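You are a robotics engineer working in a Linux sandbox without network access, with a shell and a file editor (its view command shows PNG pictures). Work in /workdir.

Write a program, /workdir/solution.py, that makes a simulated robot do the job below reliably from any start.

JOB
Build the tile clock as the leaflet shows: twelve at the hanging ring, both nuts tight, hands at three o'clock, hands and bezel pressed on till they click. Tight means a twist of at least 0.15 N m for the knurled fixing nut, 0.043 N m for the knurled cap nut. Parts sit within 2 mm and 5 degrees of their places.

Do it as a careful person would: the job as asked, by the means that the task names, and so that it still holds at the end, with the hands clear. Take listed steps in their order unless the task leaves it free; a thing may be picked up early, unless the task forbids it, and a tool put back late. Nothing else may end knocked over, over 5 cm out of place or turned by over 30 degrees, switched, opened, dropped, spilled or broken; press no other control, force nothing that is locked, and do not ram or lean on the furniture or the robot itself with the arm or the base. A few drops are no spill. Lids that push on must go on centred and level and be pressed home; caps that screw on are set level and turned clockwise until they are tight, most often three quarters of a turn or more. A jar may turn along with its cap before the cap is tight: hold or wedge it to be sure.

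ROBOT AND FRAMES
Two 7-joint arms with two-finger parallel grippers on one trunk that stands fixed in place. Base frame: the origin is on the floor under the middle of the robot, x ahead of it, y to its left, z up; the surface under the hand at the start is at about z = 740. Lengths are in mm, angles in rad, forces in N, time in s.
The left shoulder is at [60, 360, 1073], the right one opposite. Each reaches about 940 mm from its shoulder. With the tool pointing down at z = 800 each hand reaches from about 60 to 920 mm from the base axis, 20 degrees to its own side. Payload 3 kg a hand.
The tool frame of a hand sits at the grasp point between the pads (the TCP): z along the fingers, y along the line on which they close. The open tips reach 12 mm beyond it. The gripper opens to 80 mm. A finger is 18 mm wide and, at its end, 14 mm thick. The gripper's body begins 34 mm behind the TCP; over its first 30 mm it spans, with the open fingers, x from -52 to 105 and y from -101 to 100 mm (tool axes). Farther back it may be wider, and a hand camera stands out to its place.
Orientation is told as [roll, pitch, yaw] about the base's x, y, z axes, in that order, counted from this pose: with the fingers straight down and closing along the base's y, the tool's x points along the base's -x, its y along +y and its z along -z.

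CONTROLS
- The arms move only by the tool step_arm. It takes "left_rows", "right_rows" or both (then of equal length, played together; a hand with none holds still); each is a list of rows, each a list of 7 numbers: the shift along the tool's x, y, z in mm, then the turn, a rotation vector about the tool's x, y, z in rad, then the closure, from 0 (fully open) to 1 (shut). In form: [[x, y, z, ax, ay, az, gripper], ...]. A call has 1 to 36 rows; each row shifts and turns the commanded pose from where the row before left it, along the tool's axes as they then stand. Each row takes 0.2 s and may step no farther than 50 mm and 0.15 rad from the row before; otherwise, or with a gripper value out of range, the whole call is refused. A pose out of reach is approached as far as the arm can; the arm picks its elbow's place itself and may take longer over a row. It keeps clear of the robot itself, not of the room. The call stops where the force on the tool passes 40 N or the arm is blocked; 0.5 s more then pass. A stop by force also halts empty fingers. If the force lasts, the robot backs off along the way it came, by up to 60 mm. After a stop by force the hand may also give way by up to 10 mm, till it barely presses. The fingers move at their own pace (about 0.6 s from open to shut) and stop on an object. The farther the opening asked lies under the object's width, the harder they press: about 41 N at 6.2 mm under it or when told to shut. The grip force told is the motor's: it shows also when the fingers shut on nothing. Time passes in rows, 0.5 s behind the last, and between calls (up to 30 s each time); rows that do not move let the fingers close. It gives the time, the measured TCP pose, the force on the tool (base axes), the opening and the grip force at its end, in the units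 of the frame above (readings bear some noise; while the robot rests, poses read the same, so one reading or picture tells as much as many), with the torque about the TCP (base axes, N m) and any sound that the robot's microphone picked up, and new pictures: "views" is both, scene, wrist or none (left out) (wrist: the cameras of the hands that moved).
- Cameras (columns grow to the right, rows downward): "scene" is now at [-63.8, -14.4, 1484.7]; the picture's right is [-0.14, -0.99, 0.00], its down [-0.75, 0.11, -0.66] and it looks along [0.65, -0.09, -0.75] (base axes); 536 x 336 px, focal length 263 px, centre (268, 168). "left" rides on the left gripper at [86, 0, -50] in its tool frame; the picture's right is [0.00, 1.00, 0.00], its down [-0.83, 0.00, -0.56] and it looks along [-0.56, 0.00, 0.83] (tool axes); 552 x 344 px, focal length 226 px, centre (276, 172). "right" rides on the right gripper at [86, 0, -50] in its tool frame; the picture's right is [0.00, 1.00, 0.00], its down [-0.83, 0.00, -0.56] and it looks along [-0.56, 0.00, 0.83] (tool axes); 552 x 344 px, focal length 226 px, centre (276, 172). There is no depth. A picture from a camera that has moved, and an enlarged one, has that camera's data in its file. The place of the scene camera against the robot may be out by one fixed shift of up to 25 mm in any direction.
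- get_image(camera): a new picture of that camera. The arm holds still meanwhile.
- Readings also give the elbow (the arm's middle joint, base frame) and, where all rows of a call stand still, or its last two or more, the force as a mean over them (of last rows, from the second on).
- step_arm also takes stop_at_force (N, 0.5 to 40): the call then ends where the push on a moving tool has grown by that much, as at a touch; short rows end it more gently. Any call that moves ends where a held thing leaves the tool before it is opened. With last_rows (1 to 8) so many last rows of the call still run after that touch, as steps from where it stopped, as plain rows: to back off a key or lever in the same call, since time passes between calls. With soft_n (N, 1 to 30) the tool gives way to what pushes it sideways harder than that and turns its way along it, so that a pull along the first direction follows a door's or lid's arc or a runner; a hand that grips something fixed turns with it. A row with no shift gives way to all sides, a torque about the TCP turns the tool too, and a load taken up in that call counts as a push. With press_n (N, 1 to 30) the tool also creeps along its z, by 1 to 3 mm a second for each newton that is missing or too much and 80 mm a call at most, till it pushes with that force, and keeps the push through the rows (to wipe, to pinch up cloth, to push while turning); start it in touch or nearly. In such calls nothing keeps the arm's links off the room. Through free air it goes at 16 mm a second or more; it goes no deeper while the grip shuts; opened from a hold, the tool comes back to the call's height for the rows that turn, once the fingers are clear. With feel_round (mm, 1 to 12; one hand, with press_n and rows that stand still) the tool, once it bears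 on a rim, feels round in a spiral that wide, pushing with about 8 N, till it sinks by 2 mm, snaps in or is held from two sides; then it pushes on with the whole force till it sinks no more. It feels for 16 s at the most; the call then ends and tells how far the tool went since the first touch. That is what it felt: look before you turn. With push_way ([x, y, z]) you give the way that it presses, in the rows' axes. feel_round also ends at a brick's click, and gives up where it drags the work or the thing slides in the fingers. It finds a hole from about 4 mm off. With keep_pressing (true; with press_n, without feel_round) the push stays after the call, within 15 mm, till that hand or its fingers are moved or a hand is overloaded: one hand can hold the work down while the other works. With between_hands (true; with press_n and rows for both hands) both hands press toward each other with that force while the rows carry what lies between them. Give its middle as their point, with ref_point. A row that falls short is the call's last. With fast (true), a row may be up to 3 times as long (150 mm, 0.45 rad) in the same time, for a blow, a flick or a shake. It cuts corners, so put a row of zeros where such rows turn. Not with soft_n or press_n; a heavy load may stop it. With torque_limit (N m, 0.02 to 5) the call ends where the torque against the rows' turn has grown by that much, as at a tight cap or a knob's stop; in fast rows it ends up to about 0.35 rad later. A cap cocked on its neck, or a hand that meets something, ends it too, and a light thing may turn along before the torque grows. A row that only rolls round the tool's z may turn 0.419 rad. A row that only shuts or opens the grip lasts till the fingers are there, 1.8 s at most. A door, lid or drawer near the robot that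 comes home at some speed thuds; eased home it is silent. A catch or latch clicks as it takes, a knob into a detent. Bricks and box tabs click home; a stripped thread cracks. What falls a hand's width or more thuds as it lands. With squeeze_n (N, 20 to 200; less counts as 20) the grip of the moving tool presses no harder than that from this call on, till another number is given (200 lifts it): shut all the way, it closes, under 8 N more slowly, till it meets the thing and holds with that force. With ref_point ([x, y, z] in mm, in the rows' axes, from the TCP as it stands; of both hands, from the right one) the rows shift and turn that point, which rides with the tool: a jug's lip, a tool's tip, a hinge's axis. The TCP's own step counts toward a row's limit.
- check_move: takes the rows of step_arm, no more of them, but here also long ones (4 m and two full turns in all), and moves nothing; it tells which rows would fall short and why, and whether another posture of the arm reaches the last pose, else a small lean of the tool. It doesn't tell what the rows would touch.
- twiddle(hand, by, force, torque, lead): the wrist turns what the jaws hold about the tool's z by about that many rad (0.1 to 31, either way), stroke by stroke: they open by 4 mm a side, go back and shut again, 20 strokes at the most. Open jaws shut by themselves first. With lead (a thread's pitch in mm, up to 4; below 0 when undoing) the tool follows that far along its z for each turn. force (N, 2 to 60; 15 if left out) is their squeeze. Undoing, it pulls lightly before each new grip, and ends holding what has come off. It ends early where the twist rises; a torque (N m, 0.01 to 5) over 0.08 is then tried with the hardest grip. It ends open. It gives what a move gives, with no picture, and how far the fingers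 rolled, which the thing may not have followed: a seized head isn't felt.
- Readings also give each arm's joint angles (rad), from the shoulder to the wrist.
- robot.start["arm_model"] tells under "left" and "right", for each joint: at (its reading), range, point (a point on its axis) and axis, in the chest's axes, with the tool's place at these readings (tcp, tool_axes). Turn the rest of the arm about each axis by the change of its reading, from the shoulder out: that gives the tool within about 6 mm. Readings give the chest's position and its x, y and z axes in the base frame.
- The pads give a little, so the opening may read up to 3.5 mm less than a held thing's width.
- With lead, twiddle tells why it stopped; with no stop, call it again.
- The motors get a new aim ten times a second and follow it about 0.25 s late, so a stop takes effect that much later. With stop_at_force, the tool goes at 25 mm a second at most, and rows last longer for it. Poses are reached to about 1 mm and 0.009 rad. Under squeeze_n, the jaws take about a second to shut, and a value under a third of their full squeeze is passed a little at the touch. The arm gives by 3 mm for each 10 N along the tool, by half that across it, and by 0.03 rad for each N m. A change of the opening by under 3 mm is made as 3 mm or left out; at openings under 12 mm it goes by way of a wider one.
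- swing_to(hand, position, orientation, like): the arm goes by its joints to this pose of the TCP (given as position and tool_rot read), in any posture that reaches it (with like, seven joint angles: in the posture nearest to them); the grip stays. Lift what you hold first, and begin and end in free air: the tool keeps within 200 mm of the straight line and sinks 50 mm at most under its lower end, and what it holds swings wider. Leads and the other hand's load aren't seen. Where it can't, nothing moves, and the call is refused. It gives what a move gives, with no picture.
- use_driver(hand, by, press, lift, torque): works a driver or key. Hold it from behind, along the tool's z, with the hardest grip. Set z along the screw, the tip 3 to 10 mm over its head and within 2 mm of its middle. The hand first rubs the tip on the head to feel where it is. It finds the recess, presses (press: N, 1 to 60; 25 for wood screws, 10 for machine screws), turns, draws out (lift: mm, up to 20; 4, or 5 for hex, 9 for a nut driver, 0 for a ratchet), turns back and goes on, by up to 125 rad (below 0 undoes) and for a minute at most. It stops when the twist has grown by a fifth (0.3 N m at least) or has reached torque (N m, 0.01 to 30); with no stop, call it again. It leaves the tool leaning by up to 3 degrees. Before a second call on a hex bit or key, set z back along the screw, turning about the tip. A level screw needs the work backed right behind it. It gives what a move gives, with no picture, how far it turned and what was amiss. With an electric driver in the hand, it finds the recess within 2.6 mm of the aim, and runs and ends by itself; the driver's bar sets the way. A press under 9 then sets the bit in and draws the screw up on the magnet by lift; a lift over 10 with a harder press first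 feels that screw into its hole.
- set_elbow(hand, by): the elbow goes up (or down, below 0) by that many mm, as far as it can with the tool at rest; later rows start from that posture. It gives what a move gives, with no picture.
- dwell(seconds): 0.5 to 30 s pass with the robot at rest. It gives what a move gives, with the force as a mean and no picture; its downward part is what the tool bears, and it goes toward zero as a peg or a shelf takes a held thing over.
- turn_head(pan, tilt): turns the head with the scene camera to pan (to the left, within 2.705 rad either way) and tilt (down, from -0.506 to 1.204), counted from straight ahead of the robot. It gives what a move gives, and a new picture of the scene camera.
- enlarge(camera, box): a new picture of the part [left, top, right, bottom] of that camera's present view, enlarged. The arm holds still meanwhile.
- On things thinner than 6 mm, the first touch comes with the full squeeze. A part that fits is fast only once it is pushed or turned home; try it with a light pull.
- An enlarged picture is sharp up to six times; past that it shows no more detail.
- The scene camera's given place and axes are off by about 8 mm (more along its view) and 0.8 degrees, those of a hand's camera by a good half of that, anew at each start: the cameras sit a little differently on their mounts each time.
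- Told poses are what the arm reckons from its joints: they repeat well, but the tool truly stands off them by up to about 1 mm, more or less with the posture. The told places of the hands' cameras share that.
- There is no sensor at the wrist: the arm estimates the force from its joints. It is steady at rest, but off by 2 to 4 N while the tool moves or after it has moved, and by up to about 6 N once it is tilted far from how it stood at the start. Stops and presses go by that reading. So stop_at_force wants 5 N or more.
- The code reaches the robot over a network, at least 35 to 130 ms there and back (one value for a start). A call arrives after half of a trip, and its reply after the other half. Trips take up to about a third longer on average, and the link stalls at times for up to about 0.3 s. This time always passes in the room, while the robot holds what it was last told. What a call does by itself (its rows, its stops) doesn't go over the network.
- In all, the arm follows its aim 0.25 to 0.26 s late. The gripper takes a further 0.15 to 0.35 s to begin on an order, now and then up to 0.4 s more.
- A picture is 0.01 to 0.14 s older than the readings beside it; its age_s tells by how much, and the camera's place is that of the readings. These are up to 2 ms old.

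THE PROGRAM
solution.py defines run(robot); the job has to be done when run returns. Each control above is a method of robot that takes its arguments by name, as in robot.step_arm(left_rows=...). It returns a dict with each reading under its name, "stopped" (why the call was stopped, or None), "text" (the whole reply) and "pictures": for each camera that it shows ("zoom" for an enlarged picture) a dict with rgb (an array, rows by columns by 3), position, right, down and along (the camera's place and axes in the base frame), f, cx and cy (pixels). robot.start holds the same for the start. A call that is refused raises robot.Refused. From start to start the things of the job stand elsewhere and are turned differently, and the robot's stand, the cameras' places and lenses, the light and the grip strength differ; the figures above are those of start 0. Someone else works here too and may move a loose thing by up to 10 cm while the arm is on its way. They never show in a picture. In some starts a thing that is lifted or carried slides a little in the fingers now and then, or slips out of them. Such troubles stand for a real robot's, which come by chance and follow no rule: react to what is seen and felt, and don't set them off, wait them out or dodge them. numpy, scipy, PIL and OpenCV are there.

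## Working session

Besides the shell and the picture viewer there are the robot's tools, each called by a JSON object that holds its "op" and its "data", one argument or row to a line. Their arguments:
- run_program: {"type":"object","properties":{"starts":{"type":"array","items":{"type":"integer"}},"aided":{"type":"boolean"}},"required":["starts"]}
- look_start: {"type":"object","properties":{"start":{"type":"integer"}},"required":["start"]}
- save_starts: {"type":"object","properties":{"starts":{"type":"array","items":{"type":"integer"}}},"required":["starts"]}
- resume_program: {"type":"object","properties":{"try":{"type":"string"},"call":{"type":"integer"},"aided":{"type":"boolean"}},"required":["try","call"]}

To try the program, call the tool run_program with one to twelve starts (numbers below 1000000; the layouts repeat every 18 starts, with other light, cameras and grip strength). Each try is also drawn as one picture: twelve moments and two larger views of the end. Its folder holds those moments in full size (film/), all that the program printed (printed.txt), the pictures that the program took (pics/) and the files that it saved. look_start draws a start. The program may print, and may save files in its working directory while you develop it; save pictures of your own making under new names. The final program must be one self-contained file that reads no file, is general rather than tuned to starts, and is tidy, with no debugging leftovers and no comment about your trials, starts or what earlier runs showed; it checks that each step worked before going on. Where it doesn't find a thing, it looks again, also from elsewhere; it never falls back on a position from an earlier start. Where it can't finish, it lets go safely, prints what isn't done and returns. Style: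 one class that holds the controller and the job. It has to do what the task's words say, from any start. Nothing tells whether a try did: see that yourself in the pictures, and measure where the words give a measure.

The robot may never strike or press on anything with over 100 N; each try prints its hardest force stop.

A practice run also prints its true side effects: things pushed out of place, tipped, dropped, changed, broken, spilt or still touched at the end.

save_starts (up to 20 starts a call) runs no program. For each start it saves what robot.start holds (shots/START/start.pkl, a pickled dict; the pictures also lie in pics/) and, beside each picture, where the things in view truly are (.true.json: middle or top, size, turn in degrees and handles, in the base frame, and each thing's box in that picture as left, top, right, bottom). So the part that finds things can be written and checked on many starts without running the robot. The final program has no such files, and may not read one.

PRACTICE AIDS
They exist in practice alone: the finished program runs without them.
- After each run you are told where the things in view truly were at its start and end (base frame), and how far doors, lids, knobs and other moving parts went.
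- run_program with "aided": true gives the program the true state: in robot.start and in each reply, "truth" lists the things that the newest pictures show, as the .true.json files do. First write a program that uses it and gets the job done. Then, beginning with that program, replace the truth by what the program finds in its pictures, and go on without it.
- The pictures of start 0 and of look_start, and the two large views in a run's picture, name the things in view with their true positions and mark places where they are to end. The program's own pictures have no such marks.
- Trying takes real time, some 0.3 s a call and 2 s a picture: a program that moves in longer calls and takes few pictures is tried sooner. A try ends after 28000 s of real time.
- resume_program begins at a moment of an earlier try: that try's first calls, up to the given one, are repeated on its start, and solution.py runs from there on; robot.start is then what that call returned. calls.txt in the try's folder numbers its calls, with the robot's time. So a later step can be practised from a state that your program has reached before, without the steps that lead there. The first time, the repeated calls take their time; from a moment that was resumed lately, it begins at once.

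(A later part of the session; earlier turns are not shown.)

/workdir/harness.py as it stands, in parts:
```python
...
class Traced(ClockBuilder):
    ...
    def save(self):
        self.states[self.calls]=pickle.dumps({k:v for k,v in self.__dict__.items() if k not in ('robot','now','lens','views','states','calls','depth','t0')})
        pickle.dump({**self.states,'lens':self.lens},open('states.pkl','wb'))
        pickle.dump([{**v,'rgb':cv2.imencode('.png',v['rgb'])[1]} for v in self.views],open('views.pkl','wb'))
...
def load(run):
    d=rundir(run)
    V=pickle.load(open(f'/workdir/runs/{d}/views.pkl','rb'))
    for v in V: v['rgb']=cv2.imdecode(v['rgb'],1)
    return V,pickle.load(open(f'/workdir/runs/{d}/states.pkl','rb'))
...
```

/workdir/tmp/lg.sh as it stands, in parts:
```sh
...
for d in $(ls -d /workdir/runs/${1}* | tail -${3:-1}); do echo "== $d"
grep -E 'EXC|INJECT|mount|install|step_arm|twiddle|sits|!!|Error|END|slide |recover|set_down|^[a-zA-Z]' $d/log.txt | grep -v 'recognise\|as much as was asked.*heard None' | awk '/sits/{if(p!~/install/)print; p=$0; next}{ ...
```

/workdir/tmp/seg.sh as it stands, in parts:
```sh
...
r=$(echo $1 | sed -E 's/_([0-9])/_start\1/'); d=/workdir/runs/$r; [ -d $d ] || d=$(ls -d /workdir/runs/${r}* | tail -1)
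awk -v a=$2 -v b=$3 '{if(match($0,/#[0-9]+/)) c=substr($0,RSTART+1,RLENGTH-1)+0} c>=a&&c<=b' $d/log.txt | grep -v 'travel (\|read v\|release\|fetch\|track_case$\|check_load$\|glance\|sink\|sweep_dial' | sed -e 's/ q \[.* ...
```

```bash
cd /workdir && grep -h "twiddle" runs/067_start10[2-5]/log.txt | cut -c1-330 | head -40; ls runs/071_start119/pics | head -5; ls runs/071_start119/pics | wc -l
```

```text
   #955 twiddle {'by': 7.4, 'lead': 1.5, 'force': 20, 'torque': 0.15} (690.8 -3.4 793.7|-69.8|-0.1 -0.3) F [-0.3, 1.1, -1.0] w 35.90 | None | heard None 7.40
   #958 twiddle {'by': 7.4, 'lead': 1.5, 'force': 20, 'torque': 0.15} (690.3 -3.6 792.9|-70.5|0.3 0.0) F [-0.2, 2.3, -1.0] w 35.90 | None | heard None 7.40
   #962 twiddle {'by': 7.4, 'lead': 1.5, 'force': 20, 'torque': 0.15} (690.4 -2.9 790.8|-70.5|-0.2 0.3) F [0.6, 1.1, -0.9] w 35.90 | None | heard None 7.40
   #964 twiddle {'by': 7.4, 'lead': 1.5, 'force': 20, 'torque': 0.15} (690.2 -2.7 788.5|-70.3|-0.4 -0.3) F [0.1, 2.2, -0.5] w 35.90 | None | heard None 7.40
   #968 twiddle {'by': 7.4, 'lead': 1.5, 'force': 20, 'torque': 0.15} (689.9 -3.4 787.4|-69.9|-0.1 0.0) F [0.3, 1.8, -0.9] w 35.90 | None | heard None 7.40
   #971 twiddle {'by': 7.4, 'lead': 1.5, 'force': 20, 'torque': 0.15} (690.0 -2.7 786.6|-73.8|-0.0 0.2) F [1.6, 1.8, 1.2] w 35.90 | the twist at the wrist rose to the torque asked for | heard None 1.13
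   #1358 twiddle {'by': 7.4, 'lead': 0.7, 'force': 15, 'torque': 0.06} (689.3 -2.3 811.3|-70.1|0.1 -0.2) F [0.8, 1.2, -1.1] w 21.40 | None | heard None 7.40
   #1361 twiddle {'by': 7.4, 'lead': 0.7, 'force': 15, 'torque': 0.06} (689.0 -1.6 809.9|-70.9|0.0 -0.1) F [0.2, 2.3, -1.8] w 22.60 | None | heard None 7.40
   #1363 twiddle {'by': 7.4, 'lead': 0.7, 'force': 15, 'torque': 0.06} (689.3 -2.5 808.8|-70.9|-0.1 0.1) F [1.4, 2.5, -0.6] w 22.30 | None | heard None 7.40
   #1368 twiddle {'by': 7.4, 'lead': 0.7, 'force': 15, 'torque': 0.06} (689.0 -2.5 809.3|-70.2|-0.3 -0.5) F [-0.1, 3.2, -0.6] w 21.40 | None | heard None 7.40
   #1371 twiddle {'by': 7.4, 'lead': 0.7, 'force': 15, 'torque': 0.06} (689.1 -1.9 806.9|-70.5|-0.1 0.0) F [0.9, 2.0, -1.6] w 22.20 | None | heard None 7.40
   #1376 twiddle {'by': 7.4, 'lead': 0.7, 'force': 15, 'torque': 0.06} (688.4 -1.8 807.2|1.1|0.2 0.1) F [0.8, 2.9, -0.6] w 22.60 | the twist at the wrist rose to the torque asked for | heard None 0.73
   #840 twiddle {'by': 7.4, 'lead': 1.5, 'force': 20, 'torque': 0.15} (573.4 -72.9 794.4|-80.3|-0.0 0.5) F [0.8, -0.7, 0.0] w 36.20 | None | heard None 7.40
   #842 twiddle {'by': 7.4, 'lead': 1.5, 'force': 20, 'torque': 0.15} (573.2 -73.3 793.8|-80.7|-0.1 0.4) F [-0.3, -0.8, 0.9] w 37.10 | None | heard None 7.40
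   #846 twiddle {'by': 7.4, 'lead': 1.5, 'force': 20, 'torque': 0.15} (573.1 -72.4 790.9|-80.2|-0.0 0.1) F [1.1, -0.9, 0.0] w 35.70 | None | heard None 7.40
   #850 twiddle {'by': 7.4, 'lead': 1.5, 'force': 20, 'torque': 0.15} (573.0 -73.6 789.8|-80.4|-0.4 0.0) F [-0.5, -0.3, 1.2] w 35.70 | None | heard None 7.40
   #853 twiddle {'by': 7.4, 'lead': 1.5, 'force': 20, 'torque': 0.15} (572.5 -73.1 788.5|-80.8|0.0 0.4) F [-0.5, -0.1, -0.4] w 35.70 | None | heard None 7.40
   #855 twiddle {'by': 7.4, 'lead': 1.5, 'force': 20, 'torque': 0.15} (572.7 -72.0 787.7|-89.4|-0.3 -0.1) F [-0.1, -0.7, 0.3] w 35.70 | the twist at the wrist rose to the torque asked for | heard None 1.13
   #1258 twiddle {'by': 7.4, 'lead': 0.7, 'force': 15, 'torque': 0.06} (572.8 -73.0 812.4|-80.1|0.3 0.5) F [-0.3, 0.0, -0.3] w 22.30 | None | heard None 7.40
   #1261 twiddle {'by': 7.4, 'lead': 0.7, 'force': 15, 'torque': 0.06} (572.4 -72.5 811.3|-81.1|-0.2 0.6) F [-1.6, 0.0, -0.6] w 21.50 | None | heard None 7.40
   #1265 twiddle {'by': 7.4, 'lead': 0.7, 'force': 15, 'torque': 0.06} (572.6 -72.7 810.6|-80.7|0.1 -0.1) F [0.2, -0.5, -0.5] w 22.30 | None | heard None 7.40
   #1269 twiddle {'by': 7.4, 'lead': 0.7, 'force': 15, 'torque': 0.06} (572.2 -72.7 810.2|-80.6|-0.0 -0.1) F [-0.5, -0.7, -1.0] w 21.50 | None | heard None 7.40
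   #1271 twiddle {'by': 7.4, 'lead': 0.7, 'force': 15, 'torque': 0.06} (572.2 -72.5 809.0|-80.6|-0.6 -0.2) F [-0.9, -1.1, -0.6] w 22.30 | None | heard None 7.40
   #1276 twiddle {'by': 7.4, 'lead': 0.7, 'force': 15, 'torque': 0.06} (572.4 -72.3 809.0|-44.4|0.2 0.0) F [-1.8, -0.6, -1.7] w 21.80 | the twist at the wrist rose to the torque asked for | heard None 0.21
   #711 twiddle {'by': 7.4, 'lead': 1.5, 'force': 20, 'torque': 0.15} (607.8 -58.5 794.3|-77.6|-0.1 0.2) F [-0.4, -0.4, -1.2] w 36.90 | None | heard None 7.40
   #715 twiddle {'by': 7.4, 'lead': 1.5, 'force': 20, 'torque': 0.15} (607.8 -58.7 792.5|-77.5|-0.3 0.6) F [-0.1, -0.9, -0.1] w 36.00 | None | heard None 7.40
   #717 twiddle {'by': 7.4, 'lead': 1.5, 'force': 20, 'torque': 0.15} (607.6 -58.4 790.7|-77.8|-0.1 -0.2) F [-0.3, -1.8, -0.8] w 35.70 | None | heard None 7.40
   #720 twiddle {'by': 7.4, 'lead': 1.5, 'force': 20, 'torque': 0.15} (607.8 -58.7 789.2|-78.3|0.2 0.1) F [-0.7, -1.1, 0.4] w 35.70 | None | heard None 7.40
   #722 twiddle {'by': 7.4, 'lead': 1.5, 'force': 20, 'torque': 0.15} (607.7 -58.5 787.2|-77.5|-0.6 -0.1) F [-0.1, -1.8, 0.0] w 36.90 | None | heard None 7.40
   #726 twiddle {'by': 7.4, 'lead': 1.5, 'force': 20, 'torque': 0.15} (607.8 -58.6 786.5|-13.7|0.1 -0.0) F [-0.6, -2.4, 0.7] w 35.70 | the twist at the wrist rose to the torque asked for | heard None 0.72
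   #1097 twiddle {'by': 7.4, 'lead': 0.7, 'force': 15, 'torque': 0.06} (607.8 -59.1 811.2|-77.9|-0.3 0.0) F [0.1, -1.4, -0.6] w 21.60 | None | heard None 7.40
   #1099 twiddle {'by': 7.4, 'lead': 0.7, 'force': 15, 'torque': 0.06} (607.4 -58.5 810.6|-77.7|-0.1 -0.0) F [-1.3, -2.1, -0.3] w 22.20 | None | heard None 7.40
   #1103 twiddle {'by': 7.4, 'lead': 0.7, 'force': 15, 'torque': 0.06} (607.6 -58.7 809.8|-78.2|-0.3 0.2) F [0.6, -1.3, -0.3] w 21.60 | None | heard None 7.40
   #1106 twiddle {'by': 7.4, 'lead': 0.7, 'force': 15, 'torque': 0.06} (607.2 -59.1 808.9|-76.7|0.1 0.2) F [0.4, -2.1, 0.9] w 22.20 | None | heard None 7.40
   #1110 twiddle {'by': 7.4, 'lead': 0.7, 'force': 15, 'torque': 0.06} (607.0 -58.4 808.5|-77.5|-0.4 -0.3) F [0.2, -1.4, -0.6] w 21.60 | None | heard None 7.40
   #1112 twiddle {'by': 7.4, 'lead': 0.7, 'force': 15, 'torque': 0.06} (608.0 -58.4 809.0|-0.3|0.2 -0.2) F [-0.8, -1.7, -0.1] w 22.50 | the twist at the wrist rose to the torque asked for | heard None 0.80
   #815 twiddle {'by': 7.4, 'lead': 1.5, 'force': 20, 'torque': 0.15} (661.4 -31.2 794.6|-73.5|-0.5 -0.0) F [2.0, -0.7, -0.3] w 36.00 | None | heard None 7.40
   #820 twiddle {'by': 7.4, 'lead': 1.5, 'force': 20, 'torque': 0.15} (661.1 -30.8 793.4|-73.8|0.2 0.3) F [0.8, -0.4, -0.1] w 35.80 | None | heard None 7.40
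   #822 twiddle {'by': 7.4, 'lead': 1.5, 'force': 20, 'torque': 0.15} (661.4 -31.6 791.1|-73.6|-0.1 0.5) F [1.7, -1.2, -1.1] w 35.80 | None | heard None 7.40
   #826 twiddle {'by': 7.4, 'lead': 1.5, 'force': 20, 'torque': 0.15} (661.3 -31.9 789.4|-73.2|0.0 -0.1) F [2.0, 0.5, -0.3] w 36.80 | None | heard None 7.40
000_left.json
000_left.png
000_right.json
000_right.png
000_scene.json
376
```

```bash
cd /workdir && python3 - <<'E'
import glob
for d in sorted(glob.glob('runs/071_*')):
    L=[l.split() for l in open(d+'/calls.txt')]
    T=[(int(L[i][0]),round(float(L[i][1])-float(L[i-1][1]))) for i in range(1,len(L)) if L[i][3]=='twiddle']
    a=[t for t in T if t[0]<T[0][0]+80]; b=[t for t in T if t[0]>=T[0][0]+80]
    print(d[-3:],'nut',a[0][0],[t[1] for t in a],a[-1][0],' cap',b[0][0],[t[1] for t in b],b[-1][0])
E
grep -n "bezel" runs/071_start119/printed.txt; sed -n 517,640p runs/071_start119/calls.txt | tr '\n' ';'
```

```text
114 nut 494 [30, 29, 29, 29, 29, 15] 509  cap 680 [37, 28, 28, 29, 28, 14] 697
115 nut 495 [29, 29, 29, 30, 29, 14] 514  cap 682 [63, 38, 29, 29, 29, 14] 702
116 nut 591 [30, 30, 30, 30, 30, 14] 610  cap 793 [28, 28, 29, 29, 48, 12] 810
117 nut 519 [30, 30, 31, 30, 29, 16] 533  cap 713 [29, 38, 38, 47, 38, 16] 726
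118 nut 538 [21, 21, 21, 21, 21, 15] 558  cap 746 [30, 21, 30, 30, 20, 15] 764
119 nut 499 [30, 30, 30, 30, 30, 15] 517  cap 716 [30, 38, 30, 29, 29, 14] 734
120 nut 556 [30, 30, 30, 30, 30, 15] 577  cap 748 [29, 63, 47, 30, 29, 14] 767
121 nut 471 [30, 30, 29, 29, 30, 15] 489  cap 681 [38, 28, 29, 29, 49, 15] 700
122 nut 473 [29, 29, 30, 30, 30, 15] 489  cap 685 [29, 29, 28, 54, 38, 15] 697
123 nut 507 [30, 29, 29, 30, 30, 14] 525  cap 721 [47, 29, 29, 29, 29, 15] 744
124 nut 504 [29, 29, 29, 30, 30, 19] 516  cap 707 [37, 28, 29, 28, 29, 14] 728
125 nut 665 [29, 29, 29, 29, 29, 14] 677  cap 896 [29, 29, 29, 38, 38, 15] 918
1:bezel: the bezel does not sit right
517 837.5 s twiddle;518 838.3 s step_arm;519 839.1 s step_arm;520 839.9 s step_arm;521 841.3 s step_arm;522 845.6 s step_arm;523 847.2 s step_arm;524 851.8 s step_arm;525 853.3 s step_arm;526 857.5 s step_arm;527 858.9 s step_arm;528 863.5 s step_arm;529 864.3 s step_arm;530 865.1 s step_arm;531 866.6 s step_arm;532 870.8 s step_arm;533 872.2 s step_arm;534 873.6 s step_arm;535 873.8 s enlarge;536 873.9 s enlarge;537 875.1 s step_arm;538 876.9 s swing_to;539 878.6 s swing_to;540 880.3 s swing_to;541 881.5 s step_arm;542 883.0 s swing_to;543 884.5 s swing_to;544 884.6 s enlarge;545 888.1 s step_arm;546 888.2 s enlarge;547 889.5 s step_arm;548 891.0 s step_arm;549 892.0 s step_arm;550 898.2 s step_arm;551 898.3 s enlarge;552 901.4 s step_arm;553 902.2 s step_arm;554 903.0 s step_arm;555 903.8 s step_arm;556 905.1 s step_arm;557 906.2 s step_arm;558 907.6 s step_arm;559 909.1 s step_arm;560 909.2 s enlarge;561 909.4 s enlarge;562 911.0 s step_arm;563 912.2 s step_arm;564 914.0 s step_arm;565 914.9 s step_arm;566 916.9 s swing_to;567 917.0 s get_image;568 917.2 s enlarge;569 919.6 s swing_to;570 919.7 s enlarge;571 919.9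 s enlarge;572 921.5 s swing_to;573 923.7 s swing_to;574 925.1 s swing_to;575 926.1 s step_arm;576 927.7 s swing_to;577 929.2 s swing_to;578 930.6 s swing_to;579 930.8 s enlarge;580 933.8 s step_arm;581 935.2 s step_arm;582 936.9 s step_arm;583 938.3 s step_arm;584 938.4 s enlarge;585 938.6 s enlarge;586 940.2 s step_arm;587 942.6 s swing_to;588 944.8 s step_arm;589 945.7 s step_arm;590 946.5 s step_arm;591 947.3 s step_arm;592 948.1 s step_arm;593 949.4 s step_arm;594 951.7 s step_arm;595 953.1 s swing_to;596 954.4 s swing_to;597 955.8 s swing_to;598 958.0 s step_arm;599 959.6 s step_arm;600 961.4 s step_arm;601 962.9 s step_arm;602 964.3 s step_arm;603 965.1 s step_arm;604 966.5 s swing_to;605 968.0 s swing_to;606 969.5 s swing_to;607 969.6 s enlarge;608 969.7 s enlarge;609 972.1 s swing_to;610 974.2 s swing_to;611 975.6 s swing_to;612 977.1 s step_arm;613 978.8 s swing_to;614 980.5 s swing_to;615 980.6 s enlarge;616 983.7 s step_arm;617 983.8 s enlarge;618 985.3 s step_arm;619 986.7 s step_arm;620 987.9 s step_arm;621 994.6 s step_arm;622 994.7 s enlarge;623 994.9 s enlarge;624 996.1 s step_arm;625 997.0 s step_arm;626 997.8 s step_arm;627 999.2 s step_arm;628 1000.3 s step_arm;629 1000.5 s enlarge;630 1005.5 s step_arm;631 1006.7 s step_arm;632 1007.9 s step_arm;633 1009.5 s step_arm;634 1009.6 s enlarge;635 1009.8 s enlarge;636 1014.3 s step_arm;637 1015.1 s step_arm;638 1016.6 s swing_to;639 1017.4 s step_arm;640 1019.0 s step_arm;
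```

```bash
cd /workdir && python3 - <<'E'
import glob,os
from PIL import Image,ImageDraw
import numpy as np
def pics(d):
    L=[l.split() for l in open(d+'/calls.txt')]
    calls=[int(l[0]) for l in L if l[3] in('enlarge','get_image')]
    P=sorted([p for p in glob.glob(d+'/pics/*.png') if not os.path.basename(p).startswith('000')],key=lambda p:int(os.path.basename(p).split('_')[0]))
    print(len(calls),len(P),[os.path.basename(p) for p in P[:3]])
    return dict(zip(calls,P)),L
a,_=pics('runs/071_start119'); b,L=pics('runs/071_start123')
print([ (l[0],l[3]) for l in L[540:625] if l[3] in('enlarge','get_image')])
ks=[k for k in b if 560<k<630]; print(ks)
sel=[('119',k,a[k]) for k in (561,585,608)]
import pickle; pickle.dump((a,b),open('tmp/ab.pkl','wb'))
E
sed -n 545,625p runs/071_start123/calls.txt | tr '\n' ';'
```

```text
185 185 ['006_left.png', '007_zoom.png', '016_zoom.png']
179 179 ['004_left.png', '005_zoom.png', '014_zoom.png']
[('541', 'enlarge'), ('542', 'enlarge'), ('550', 'enlarge'), ('552', 'enlarge'), ('557', 'enlarge'), ('566', 'enlarge'), ('567', 'enlarge'), ('573', 'get_image'), ('574', 'enlarge'), ('576', 'enlarge'), ('577', 'enlarge'), ('580', 'enlarge'), ('587', 'enlarge'), ('588', 'enlarge'), ('609', 'enlarge'), ('610', 'enlarge'), ('615', 'enlarge'), ('617', 'enlarge'), ('622', 'enlarge'), ('623', 'enlarge')]
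[566, 567, 573, 574, 576, 577, 580, 587, 588, 609, 610, 615, 617, 622, 623]
545 843.0 s swing_to;546 844.6 s swing_to;547 845.9 s step_arm;548 847.2 s swing_to;549 848.8 s swing_to;550 848.8 s enlarge;551 852.2 s step_arm;552 852.3 s enlarge;553 853.5 s step_arm;554 854.8 s step_arm;555 855.8 s step_arm;556 861.6 s step_arm;557 861.6 s enlarge;558 864.6 s step_arm;559 865.4 s step_arm;560 866.1 s step_arm;561 866.8 s step_arm;562 868.2 s step_arm;563 869.2 s step_arm;564 870.5 s step_arm;565 871.9 s step_arm;566 871.9 s enlarge;567 872.0 s enlarge;568 873.5 s step_arm;569 874.9 s step_arm;570 876.6 s step_arm;571 877.4 s step_arm;572 878.9 s swing_to;573 878.9 s get_image;574 879.0 s enlarge;575 881.5 s swing_to;576 881.5 s enlarge;577 881.6 s enlarge;578 883.6 s step_arm;579 887.2 s swing_to;580 887.3 s enlarge;581 890.2 s step_arm;582 891.0 s step_arm;583 891.7 s step_arm;584 893.0 s step_arm;585 894.4 s step_arm;586 895.7 s step_arm;587 895.8 s enlarge;588 895.9 s enlarge;589 897.6 s step_arm;590 899.4 s swing_to;591 901.5 s step_arm;592 902.3 s step_arm;593 903.1 s step_arm;594 904.3 s step_arm;595 905.6 s step_arm;596 907.1 s swing_to;597 908.5 s swing_to;598 910.7 s swing_to;599 913.6 s step_arm;600 915.1 s step_arm;601 916.8 s step_arm;602 918.2 s step_arm;603 919.5 s step_arm;604 920.2 s step_arm;605 921.7 s swing_to;606 923.0 s swing_to;607 924.4 s swing_to;608 925.1 s step_arm;609 925.2 s enlarge;610 925.2 s enlarge;611 926.8 s step_arm;612 928.1 s swing_to;613 929.5 s swing_to;614 930.7 s swing_to;615 930.8 s enlarge;616 933.7 s step_arm;617 933.8 s enlarge;618 935.2 s step_arm;619 936.5 s step_arm;620 937.7 s step_arm;621 945.0 s step_arm;622 945.0 s enlarge;623 945.1 s enlarge;624 946.4 s step_arm;625 947.1 s step_arm;
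```

```bash
cd /workdir && python3 - <<'E'
import pickle
from PIL import Image,ImageDraw
a,b=pickle.load(open('tmp/ab.pkl','rb'))
sel=[('119 first',a[561]),('119 trued',a[585]),('119 pressed',a[608]),('123 first',b[567]),('123 trued',b[588]),('123 pressed',b[610])]
W,H=552,344; M=Image.new('RGB',(3*W,2*H))
for i,(t,p) in enumerate(sel):
    im=Image.open(p).convert('RGB').resize((W,H)); ImageDraw.Draw(im).text((5,5),t,fill=(0,255,0)); M.paste(im,(i%3*W,i//3*H))
M.save('tmp/a.png')
E
```

```text
(no output)
```

View /workdir/tmp/a.png

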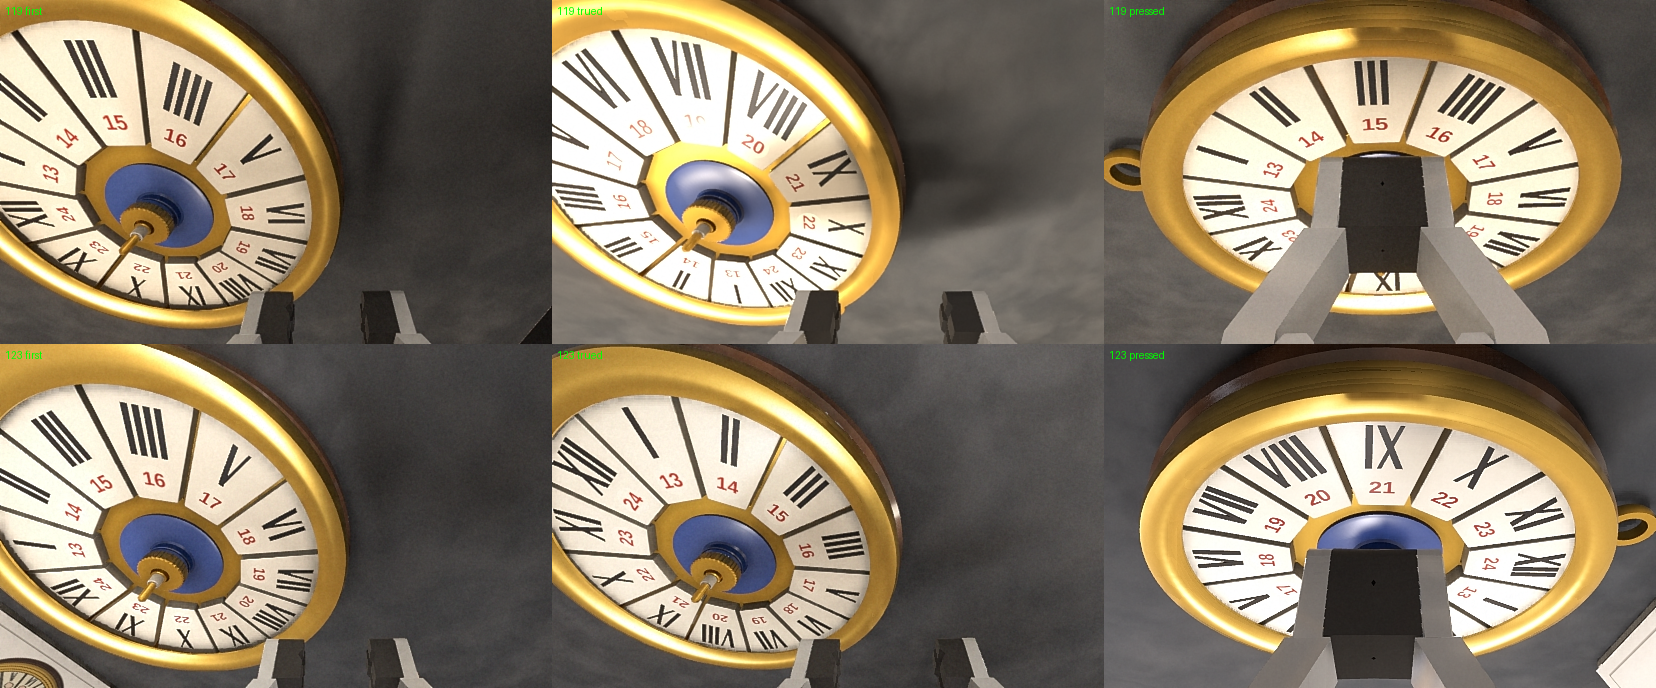

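```bash
cd /workdir && grep -h -o "| [^|]* | heard" runs/06[47]_start*/log.txt | sed 's/row [0-9]*/row N/; s/[0-9.]\+ N/X N/g; s/[0-9.]\+ mm/X mm/g' | cut -c1-110 | sort | uniq -c | sort -rn | head -20; grep -n "force on the tool\|passed 40\|passes 40\|40 N" runs/06[47]_start*/log.txt | cut -c1-260 | head; cat runs/071_start115/printed.txt runs/071_start124/printed.txt
```

```text
    434 | row N (left hand): the force on the tool changed by as much as was asked; the commanded pose now li | heard
    428 | None | heard
    370 | row N (right hand): the force on the tool changed by as much as was asked; the commanded pose now l | heard
     49 | the twist at the wrist rose to the torque asked for | heard
     31 | row N (left hand): it sank and bears again, or is held from two sides; the commanded pose is now th | heard
     21 | row N (right hand): the force on the tool changed by as much as was asked; the commanded pose now  | heard
     14 | row N (right hand): it sank and bears again, or is held from two sides; the commanded pose is now t | heard
     13 | row N (left hand): the force on the tool changed by as much as was asked; the commanded pose now l | heard
     11 | row N (right hand): the held thing left the tool; the commanded pose is now the measured one | heard
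     11 | row N (left hand): the held thing left the tool; the commanded pose is now the measured one | heard
      4 | row N (right hand): the force on the tool passed its limit at X N (the readings are from after the | heard
      1 | row N (left hand): the force on the tool passed its limit at X N (the readings are from after the  | heard
runs/064_start54/log.txt:244:      #99 step_arm {'stop_at_force': 7} (622.7 -82.7 777.7|-97.6|-0.7 0.2) F [1.1, -1.0, 1.9] w 48.80 | row 2 (left hand): the force on the tool changed by as much as was asked; the commanded pose now li | heard None 
runs/064_start54/log.txt:272:      #115 step_arm {'stop_at_force': 7} (776.0 -29.9 763.5|18.7|-0.1 -8.7) F [-1.4, 1.3, 0.7] w 0.00 | row 17 (right hand): the force on the tool changed by as much as was asked; the commanded pose now  | heard None 
runs/064_start54/log.txt:306:      #140 step_arm {'stop_at_force': 7} (549.4 -140.1 778.5|-6.6|0.3 -0.6) F [-2.2, 3.8, -1.0] w 48.80 | row 2 (right hand): the force on the tool changed by as much as was asked; the commanded pose now l | heard None 
runs/064_start54/log.txt:352:      #165 step_arm {'stop_at_force': 7} (494.3 -66.3 777.4|-97.4|0.3 -0.3) F [-0.7, -1.3, 1.5] w 48.80 | row 2 (left hand): the force on the tool changed by as much as was asked; the commanded pose now li | heard None 
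runs/064_start54/log.txt:396:      #190 step_arm {'stop_at_force': 7} (567.2 -10.3 776.9|173.4|0.1 -0.1) F [-0.9, 2.6, 2.4] w 48.80 | row 2 (right hand): the force on the tool changed by as much as was asked; the commanded pose now l | heard None 
runs/064_start54/log.txt:440:      #216 step_arm {'stop_at_force': 7} (610.7 -114.9 778.8|53.0|0.1 0.1) F [-3.2, 2.1, 1.2] w 48.80 | row 2 (right hand): the force on the tool changed by as much as was asked; the commanded pose now l | heard None 
runs/064_start54/log.txt:442:      #217 step_arm {'stop_at_force': 9} (610.5 -115.1 778.5|53.0|0.2 0.1) F [-1.2, 2.1, -0.7] w 48.80 | row 2 (right hand): the force on the tool changed by as much as was asked; the commanded pose now l | heard None 
runs/064_start54/log.txt:499:      #240 step_arm {'stop_at_force': 7} (578.8 -131.3 777.0|23.9|0.3 -0.3) F [-1.0, 3.5, 0.5] w 48.80 | row 2 (right hand): the force on the tool changed by as much as was asked; the commanded pose now l | heard None 
runs/064_start54/log.txt:543:      #265 step_arm {'stop_at_force': 7} (514.7 -124.3 776.2|-35.6|-0.3 0.1) F [-0.2, 2.6, 1.9] w 48.80 | row 2 (right hand): the force on the tool changed by as much as was asked; the commanded pose now l | heard None 
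runs/064_start54/log.txt:586:      #288 step_arm {'stop_at_force': 7} (494.8 -96.9 776.5|-65.9|0.3 -0.1) F [-1.3, 2.7, 0.2] w 48.80 | row 2 (right hand): the force on the tool changed by as much as was asked; the commanded pose now l | heard None 
VIII: the VIII is not where it was
The clock is built.
VI: the VI is not where it was
The clock is built.
```

```bash
cd /workdir && sed -n 385,520p clock.py
```

```text
            yaw = self.wrist_turn(self.hand, pose) + self.bearing(self.hand, pose) - SIDE[self.hand] * np.pi / 4
            ends.append(np.r_[pose[:3, 3], yaw, untwist(inv(upright(0, 0, 0, yaw)) @ pose)[3:]])
        change = ends[1] - ends[0]
        count = int(max(norm(change[:3]) / step, norm(change[3:]) / 0.13)) + 1
        return [upright(*p[:4]) @ twist(np.r_[0, 0, 0, p[4:]]) for p in np.linspace(*ends, count + 1)[1:]]

    def play(self, steps, **options):
        rows = [[*map(float, step), self.closure[self.hand]] for step in steps]
        return self.act("step_arm", **{self.hand + "_rows": rows}, **options)["stopped"]

    def stay(self, count, **options):
        return self.play(np.zeros((count, 6)), **options)

    def move(self, *goals, step=45.0, **options):
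        """Goes through the goals in straight lines; tells why it was stopped, if it was."""
        poses = [self.tool()]
        for goal in goals:
            poses += self.between(poses[-1], goal, step)
        for first in range(1, len(poses), 36):
            way = [self.tool()] + poses[first:first + 36]
            stopped = self.play([untwist(inv(a) @ b) for a, b in zip(way, way[1:])], **options)
            if stopped:
                return stopped
        return None

    def go(self, *goals, **options):
        stopped = self.move(*goals, **options)
        if stopped or norm(self.tool()[:3, 3] - goals[-1][:3, 3]) > 20:
            raise RuntimeError(stopped or "the arm fell short")

    def off_table(self, pose):
        """A tool pose, raised if need be to where the fingertips just clear the table."""
        return at_height(pose, max(pose[2, 3], self.table + FINGERTIP + 0.8))

    def lower(self, goal, force=7):
        """Goes on gently until it is at the goal or touches something; tells how far short it ended."""
        self.move(self.off_table(goal), step=5, stop_at_force=force)
        return self.tool()[2, 3] - goal[2, 3]

    def sink(self, depth):
        """Goes straight down by as much, past light touches, until the load bears."""
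        z, short = self.tool()[2, 3] - depth, np.inf
        for force in (7, 9, 9):
            before, short = short, self.lower(at_height(self.tool(), z), force)
            if short < 2.5 or before - short < 0.6:
                return

    def rise(self):
        pose = self.tool()
        if pose[2, 3] < self.table + HOVER - 5:
            self.go(at_height(pose, self.table + HOVER), step=15)

    def settle(self, goal, point=(0, 0, 0)):
        """Nudges the tool until a point that rides with it stands where it would with the tool at the goal."""
        for tolerance in (0.35, 0.4, 0.5, 0.6, 0.7):
            error = carry(goal, point) - carry(self.tool(), point)
            off = np.abs(error) > tolerance * np.array([1, 1, 1.6])
            if not off.any():
                return
            nudge = off * np.sign(error) * np.clip(np.abs(error), 0.55, 3)
            self.play([np.r_[nudge @ self.tool()[:3, :3], 0, 0, 0]])

    def posture(self, pose):
        """Joint angles for a tool pose with the elbow straight up, where it keeps clear of the wall."""
        upper, fore, axis = np.hypot(316, 82.5), np.hypot(384, 82.5), pose[:3, 2]
        bearing = self.bearing(self.hand, pose @ frame(z=-207))
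        outward = np.array([np.cos(bearing), np.sin(bearing), 0])
        pitch = np.arctan2(-axis @ outward, -axis[2])
        wrist = pose[:3, 3] - 207 * axis - self.shoulder(self.hand)
        out, up = wrist @ outward - 88 * np.cos(pitch), wrist[2] + 88 * np.sin(pitch)
        span = min(np.hypot(out, up), upper + fore - 1)
        shoulder = np.arctan2(out, up) - np.arccos((upper ** 2 + span ** 2 - fore ** 2) / (2 * upper * span)) - 0.255
        elbow = np.arccos((span ** 2 - upper ** 2 - fore ** 2) / (2 * upper * fore)) + 0.467
        return [-SIDE[self.hand] * bearing, shoulder, 0, elbow, 0, np.pi - shoulder - elbow + pitch,
                SIDE[self.hand] * self.wrist_turn(self.hand, pose) - np.pi / 4]

    def swing(self, pose):
        angles = Rotation.from_matrix((pose @ FINGERS_DOWN)[:3, :3]).as_euler("xyz")
        stopped = self.act("swing_to", hand=self.hand, position=pose[:3, 3].tolist(), orientation=angles.tolist(),
                           like=self.posture(pose))["stopped"]
        if stopped:
            raise RuntimeError(stopped)

    def travel(self, goal):
        """Takes the empty hand over to a pose, in short swings, at the lowest height that clears everything."""
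        obstacles = self.obstacles()
        sag = min(70 * self.now[self.hand + "_joint angles"][2] ** 2, 80)  # while a swivelled elbow comes upright
        for height in self.table + HOVER + sag + np.array([0, 30, 60, 100, 160, 240]):
            start, end = (at_height(pose, max(height, pose[2, 3])) for pose in (self.tool(), goal))
            way = self.between(start, end, 25)
            if all(self.clearance(pose, self.opening(), obstacles) > 6 for pose in way):
                break
        if start[2, 3] > self.tool()[2, 3] + 5:
            self.go(start, step=15)
        for leg in np.array_split(way, norm(end[:3, 3] - start[:3, 3]) // 180 + 1):
            self.swing(leg[-1])
        if end[2, 3] > goal[2, 3] + 5:
            self.go(goal)

    def convey(self, goal):
        """Carries the load to above a pose, low over whatever lies below it, so that it has not far to fall."""
        start, obstacles, body = self.tool(), self.obstacles([self.load]), THINGS[self.load].body
        droop = 25 if self.load == "bezel" else 0
        load = carry(self.held, np.vstack([body, body * [1, 1, 0] - [0, 0, droop]]))
        floor = self.table + 11 + start[2, 3] - carry(start, load)[:, 2].min()

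        def lowest(pose):
            z = self.table + 160
            while z > floor and self.clearance(at_height(pose, z - 2), self.opening(), obstacles, load) > 6:
                z -= 2
            return z

        way = [start] + self.between(start, at_height(goal, start[2, 3]), 20)
        self.go(*map(at_height, way, maximum_filter([lowest(pose) for pose in way], 3)), step=25)

    def jaws(self, opening, squeeze=200):
        self.closure[self.hand] = float(np.clip(1 - opening / 80, 0, 1))
        self.stay(2, squeeze_n=squeeze)

    def park(self):
        if apart(self.tool(), PARKED[self.hand]) > 20:
            self.rise()
            self.travel(PARKED[self.hand])

    def use(self, hand):
        """Makes a hand the working one and takes the other out of its way."""
        self.hand = OTHER[hand]
        self.park()
        self.hand = hand

    def nearer_hand(self, pose):
        return min(HANDS, key=lambda hand: apart(frame(*self.shoulder(hand)), pose))

    # ---------------------------------------------------------------- the cameras

    def look(self, points=None, margin=0.0):
```

```bash
cd /workdir && for f in $(grep -l "passed its limit" runs/06[47]_start*/log.txt); do echo == $f; grep -n -B3 -A4 "passed its limit" $f | cut -c1-210; done
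```

```text
== runs/064_start66/log.txt
607-     lower (687.1 59.4 773.7|-176.1|0.4 -0.1) -> 2.63
608-     lower (687.5 59.4 773.7|-176.1|0.3 -0.1) -> 2.43
609-   #273 t351 r395 R release
610:    #274 step_arm {} (686.7 59.8 776.1|-176.3|-0.0 -0.1) F [-0.8, -1.0, 2.3] w 56.80 | row 1 (right hand): the force on the tool passed its limit at 40 N (the readings are from after the | heard None 
611-  #274 t352 r396 R confirm IX 0
612-   #274 t352 r396 R measure IX 0.40
613-    #275 t354 r398 R track_case
614-     fit [v88] shape 0.78 (690.5 -5.7 763.2|2.8|0.0 -0.0) d (-0.2 0.3 0.1|-0.1|0.0 -0.0)
== runs/067_start102/log.txt
884-     #385 step_arm {'stop_at_force': 7} (672.7 -132.9 770.6|4.9|26.6 -0.1) F [-2.5, 1.5, -0.4] w 59.80 | row 2 (right hand): the force on the tool changed by as much as was asked; the commanded pose now l |
885-    lower (673.2 -132.1 767.8|4.8|26.8 0.0) -> 2.79
886-    settle (673.6 -132.5 770.9|4.9|26.7 -0.1) err [ 0.36 -0.4   0.3 ] q [-0.07  0.81  0.39  1.81  0.37  0.53 -0.21]
887:    #389 step_arm {} (675.1 -132.0 774.4|5.0|26.6 -0.1) F [-0.9, -1.2, -2.0] w 0.00 | row 1 (right hand): the force on the tool passed its limit at 40 N (the readings are from after the | heard None 
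888-    !! pick the fingers do not get hold of the IIII (675.1 -132.0 774.4|5.0|26.6 -0.1) [-0.066, 0.805, 0.386, 1.812, 0.368, 0.538, -0.201] 
889-IIII: the fingers do not get hold of the IIII
890- #389 t480 r453 R recover IIII
891-  #389 t480 r453 R let_go
--
1562-    fit [v192 v193] disc 0.49 (640.5 179.1 740.2|0.2|1.9 0.3) d (0.1 0.2 0.5|-0.0|0.3 1.0)
1563-    lower (640.6 178.9 755.1|-59.8|0.0 0.0) -> 0.60
1564-    settle (640.4 179.2 755.3|-59.9|0.0 0.0) err [-0.17  0.29  0.2 ] q [ 0.29  0.7   0.01  1.95 -0.01  0.49 -0.73]
1565:    #706 step_arm {} (640.5 180.3 755.4|-59.8|0.0 0.0) F [0.0, 1.4, -1.4] w 22.60 | row 1 (left hand): the force on the tool passed its limit at 40 N (the readings are from after the  | heard None 
1566-    held (1.2 0.0 -15.5|60.0|0.0 0.0) w 0.00 26.60
1567-   #707 t925 r866 L offer (-0.0 0.0 0.0|-30.0|0.0 0.0)
1568-    #707 t925 r866 L convey (691.0 -2.1 778.5|-88.4|0.0 0.0)
1569-    #708 t929 r870 L track_case
== runs/067_start108/log.txt
785-    #353 t453 r454 R sink 7.48
786-      #354 step_arm {'stop_at_force': 7} (494.9 -93.2 778.0|-67.2|-0.1 -0.4) F [-0.1, -1.3, -0.6] w 49.00 | row 2 (right hand): the force on the tool changed by as much as was asked; the commanded pose now 
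787-     lower (494.7 -93.9 773.4|-67.2|-0.1 -0.4) -> 4.58
788:      #355 step_arm {'stop_at_force': 9} (494.5 -93.1 776.5|-67.2|-0.1 -0.4) F [-1.2, -0.8, 0.5] w 49.00 | row 1 (right hand): the force on the tool passed its limit at 40 N (the readings are from after the
789-     lower (494.9 -93.2 773.4|-67.2|-0.1 -0.4) -> 3.08
790-      #356 step_arm {'stop_at_force': 9} (494.6 -93.0 776.5|-67.3|-0.1 -0.4) F [-0.2, -0.5, 0.4] w 49.00 | row 1 (right hand): the force on the tool changed by as much as was asked; the commanded pose now l
791-     lower (494.5 -93.1 773.4|-67.2|-0.1 -0.4) -> 3.08
792-   #356 t456 r458 R release
== runs/067_start113/log.txt
1362-    fit [v172 v173] washer 0.86 (519.8 58.8 740.2|0.0|0.1 0.2) d (-0.2 -0.6 1.0|-0.0|-0.7 -0.1)
1363-    lower (519.7 59.4 752.5|90.0|0.0 0.0) -> 0.57
1364-    settle (519.9 59.6 752.7|90.2|0.0 0.0) err [0.18 0.2  0.17] q [ 0.71  0.73  0.03  1.89 -0.04  0.52 -0.81]
1365:    #618 step_arm {} (520.3 59.7 752.8|90.2|0.1 0.1) F [-1.6, 0.0, 0.7] w 25.20 | row 1 (right hand): the force on the tool passed its limit at 40 N (the readings are from after the | heard None 
1366-    !! pick the fingers do not get hold of the washer (520.3 59.7 752.8|90.2|0.1 0.1) [0.707, 0.735, 0.031, 1.887, -0.042, 0.522, -0.808] 
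1367-washer: the fingers do not get hold of the washer
1368- #618 t792 r752 R recover washer
1369-  #618 t792 r752 R let_go
```

```bash
cd /workdir && cmp solution.py runs/071_start125/solution.py && cmp solution.py clock.py && echo "identical to the tried program"; grep -nE "open\(|pickle|json|truth|import os|import sys|/workdir|sleep|TODO|debug|trial|start [0-9]|run [0-9]" solution.py; grep -c "^class " solution.py; grep -n "print(" solution.py; python3 -m pyflakes solution.py 2>&1 | head -3; awk 'length>120' solution.py | wc -l; cat runs/071_*/printed.txt | sed 's/^[^:]*: //; s/row [0-9]* ([a-z]* hand)/row/; s/the [A-Za-z ]* is not where/the part is not where/' | cut -c1-60 | sort | uniq -c; grep -l "left the tool" runs/071_*/printed.txt | wc -l
```

```text
identical to the tried program
1
1373:                print(f"{name}: {trouble}")
1381:                print(f"withdrawing: {trouble}")
1389:        print("Not done: " + ", ".join(undone) if undone else "The clock is built.")
python3.13: No module named pyflakes
0
     12 The clock is built.
      8 stopped in row: the held thing left the tool; the commanded 
      2 the bezel does not sit right
      4 the part is not where it was
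5
```

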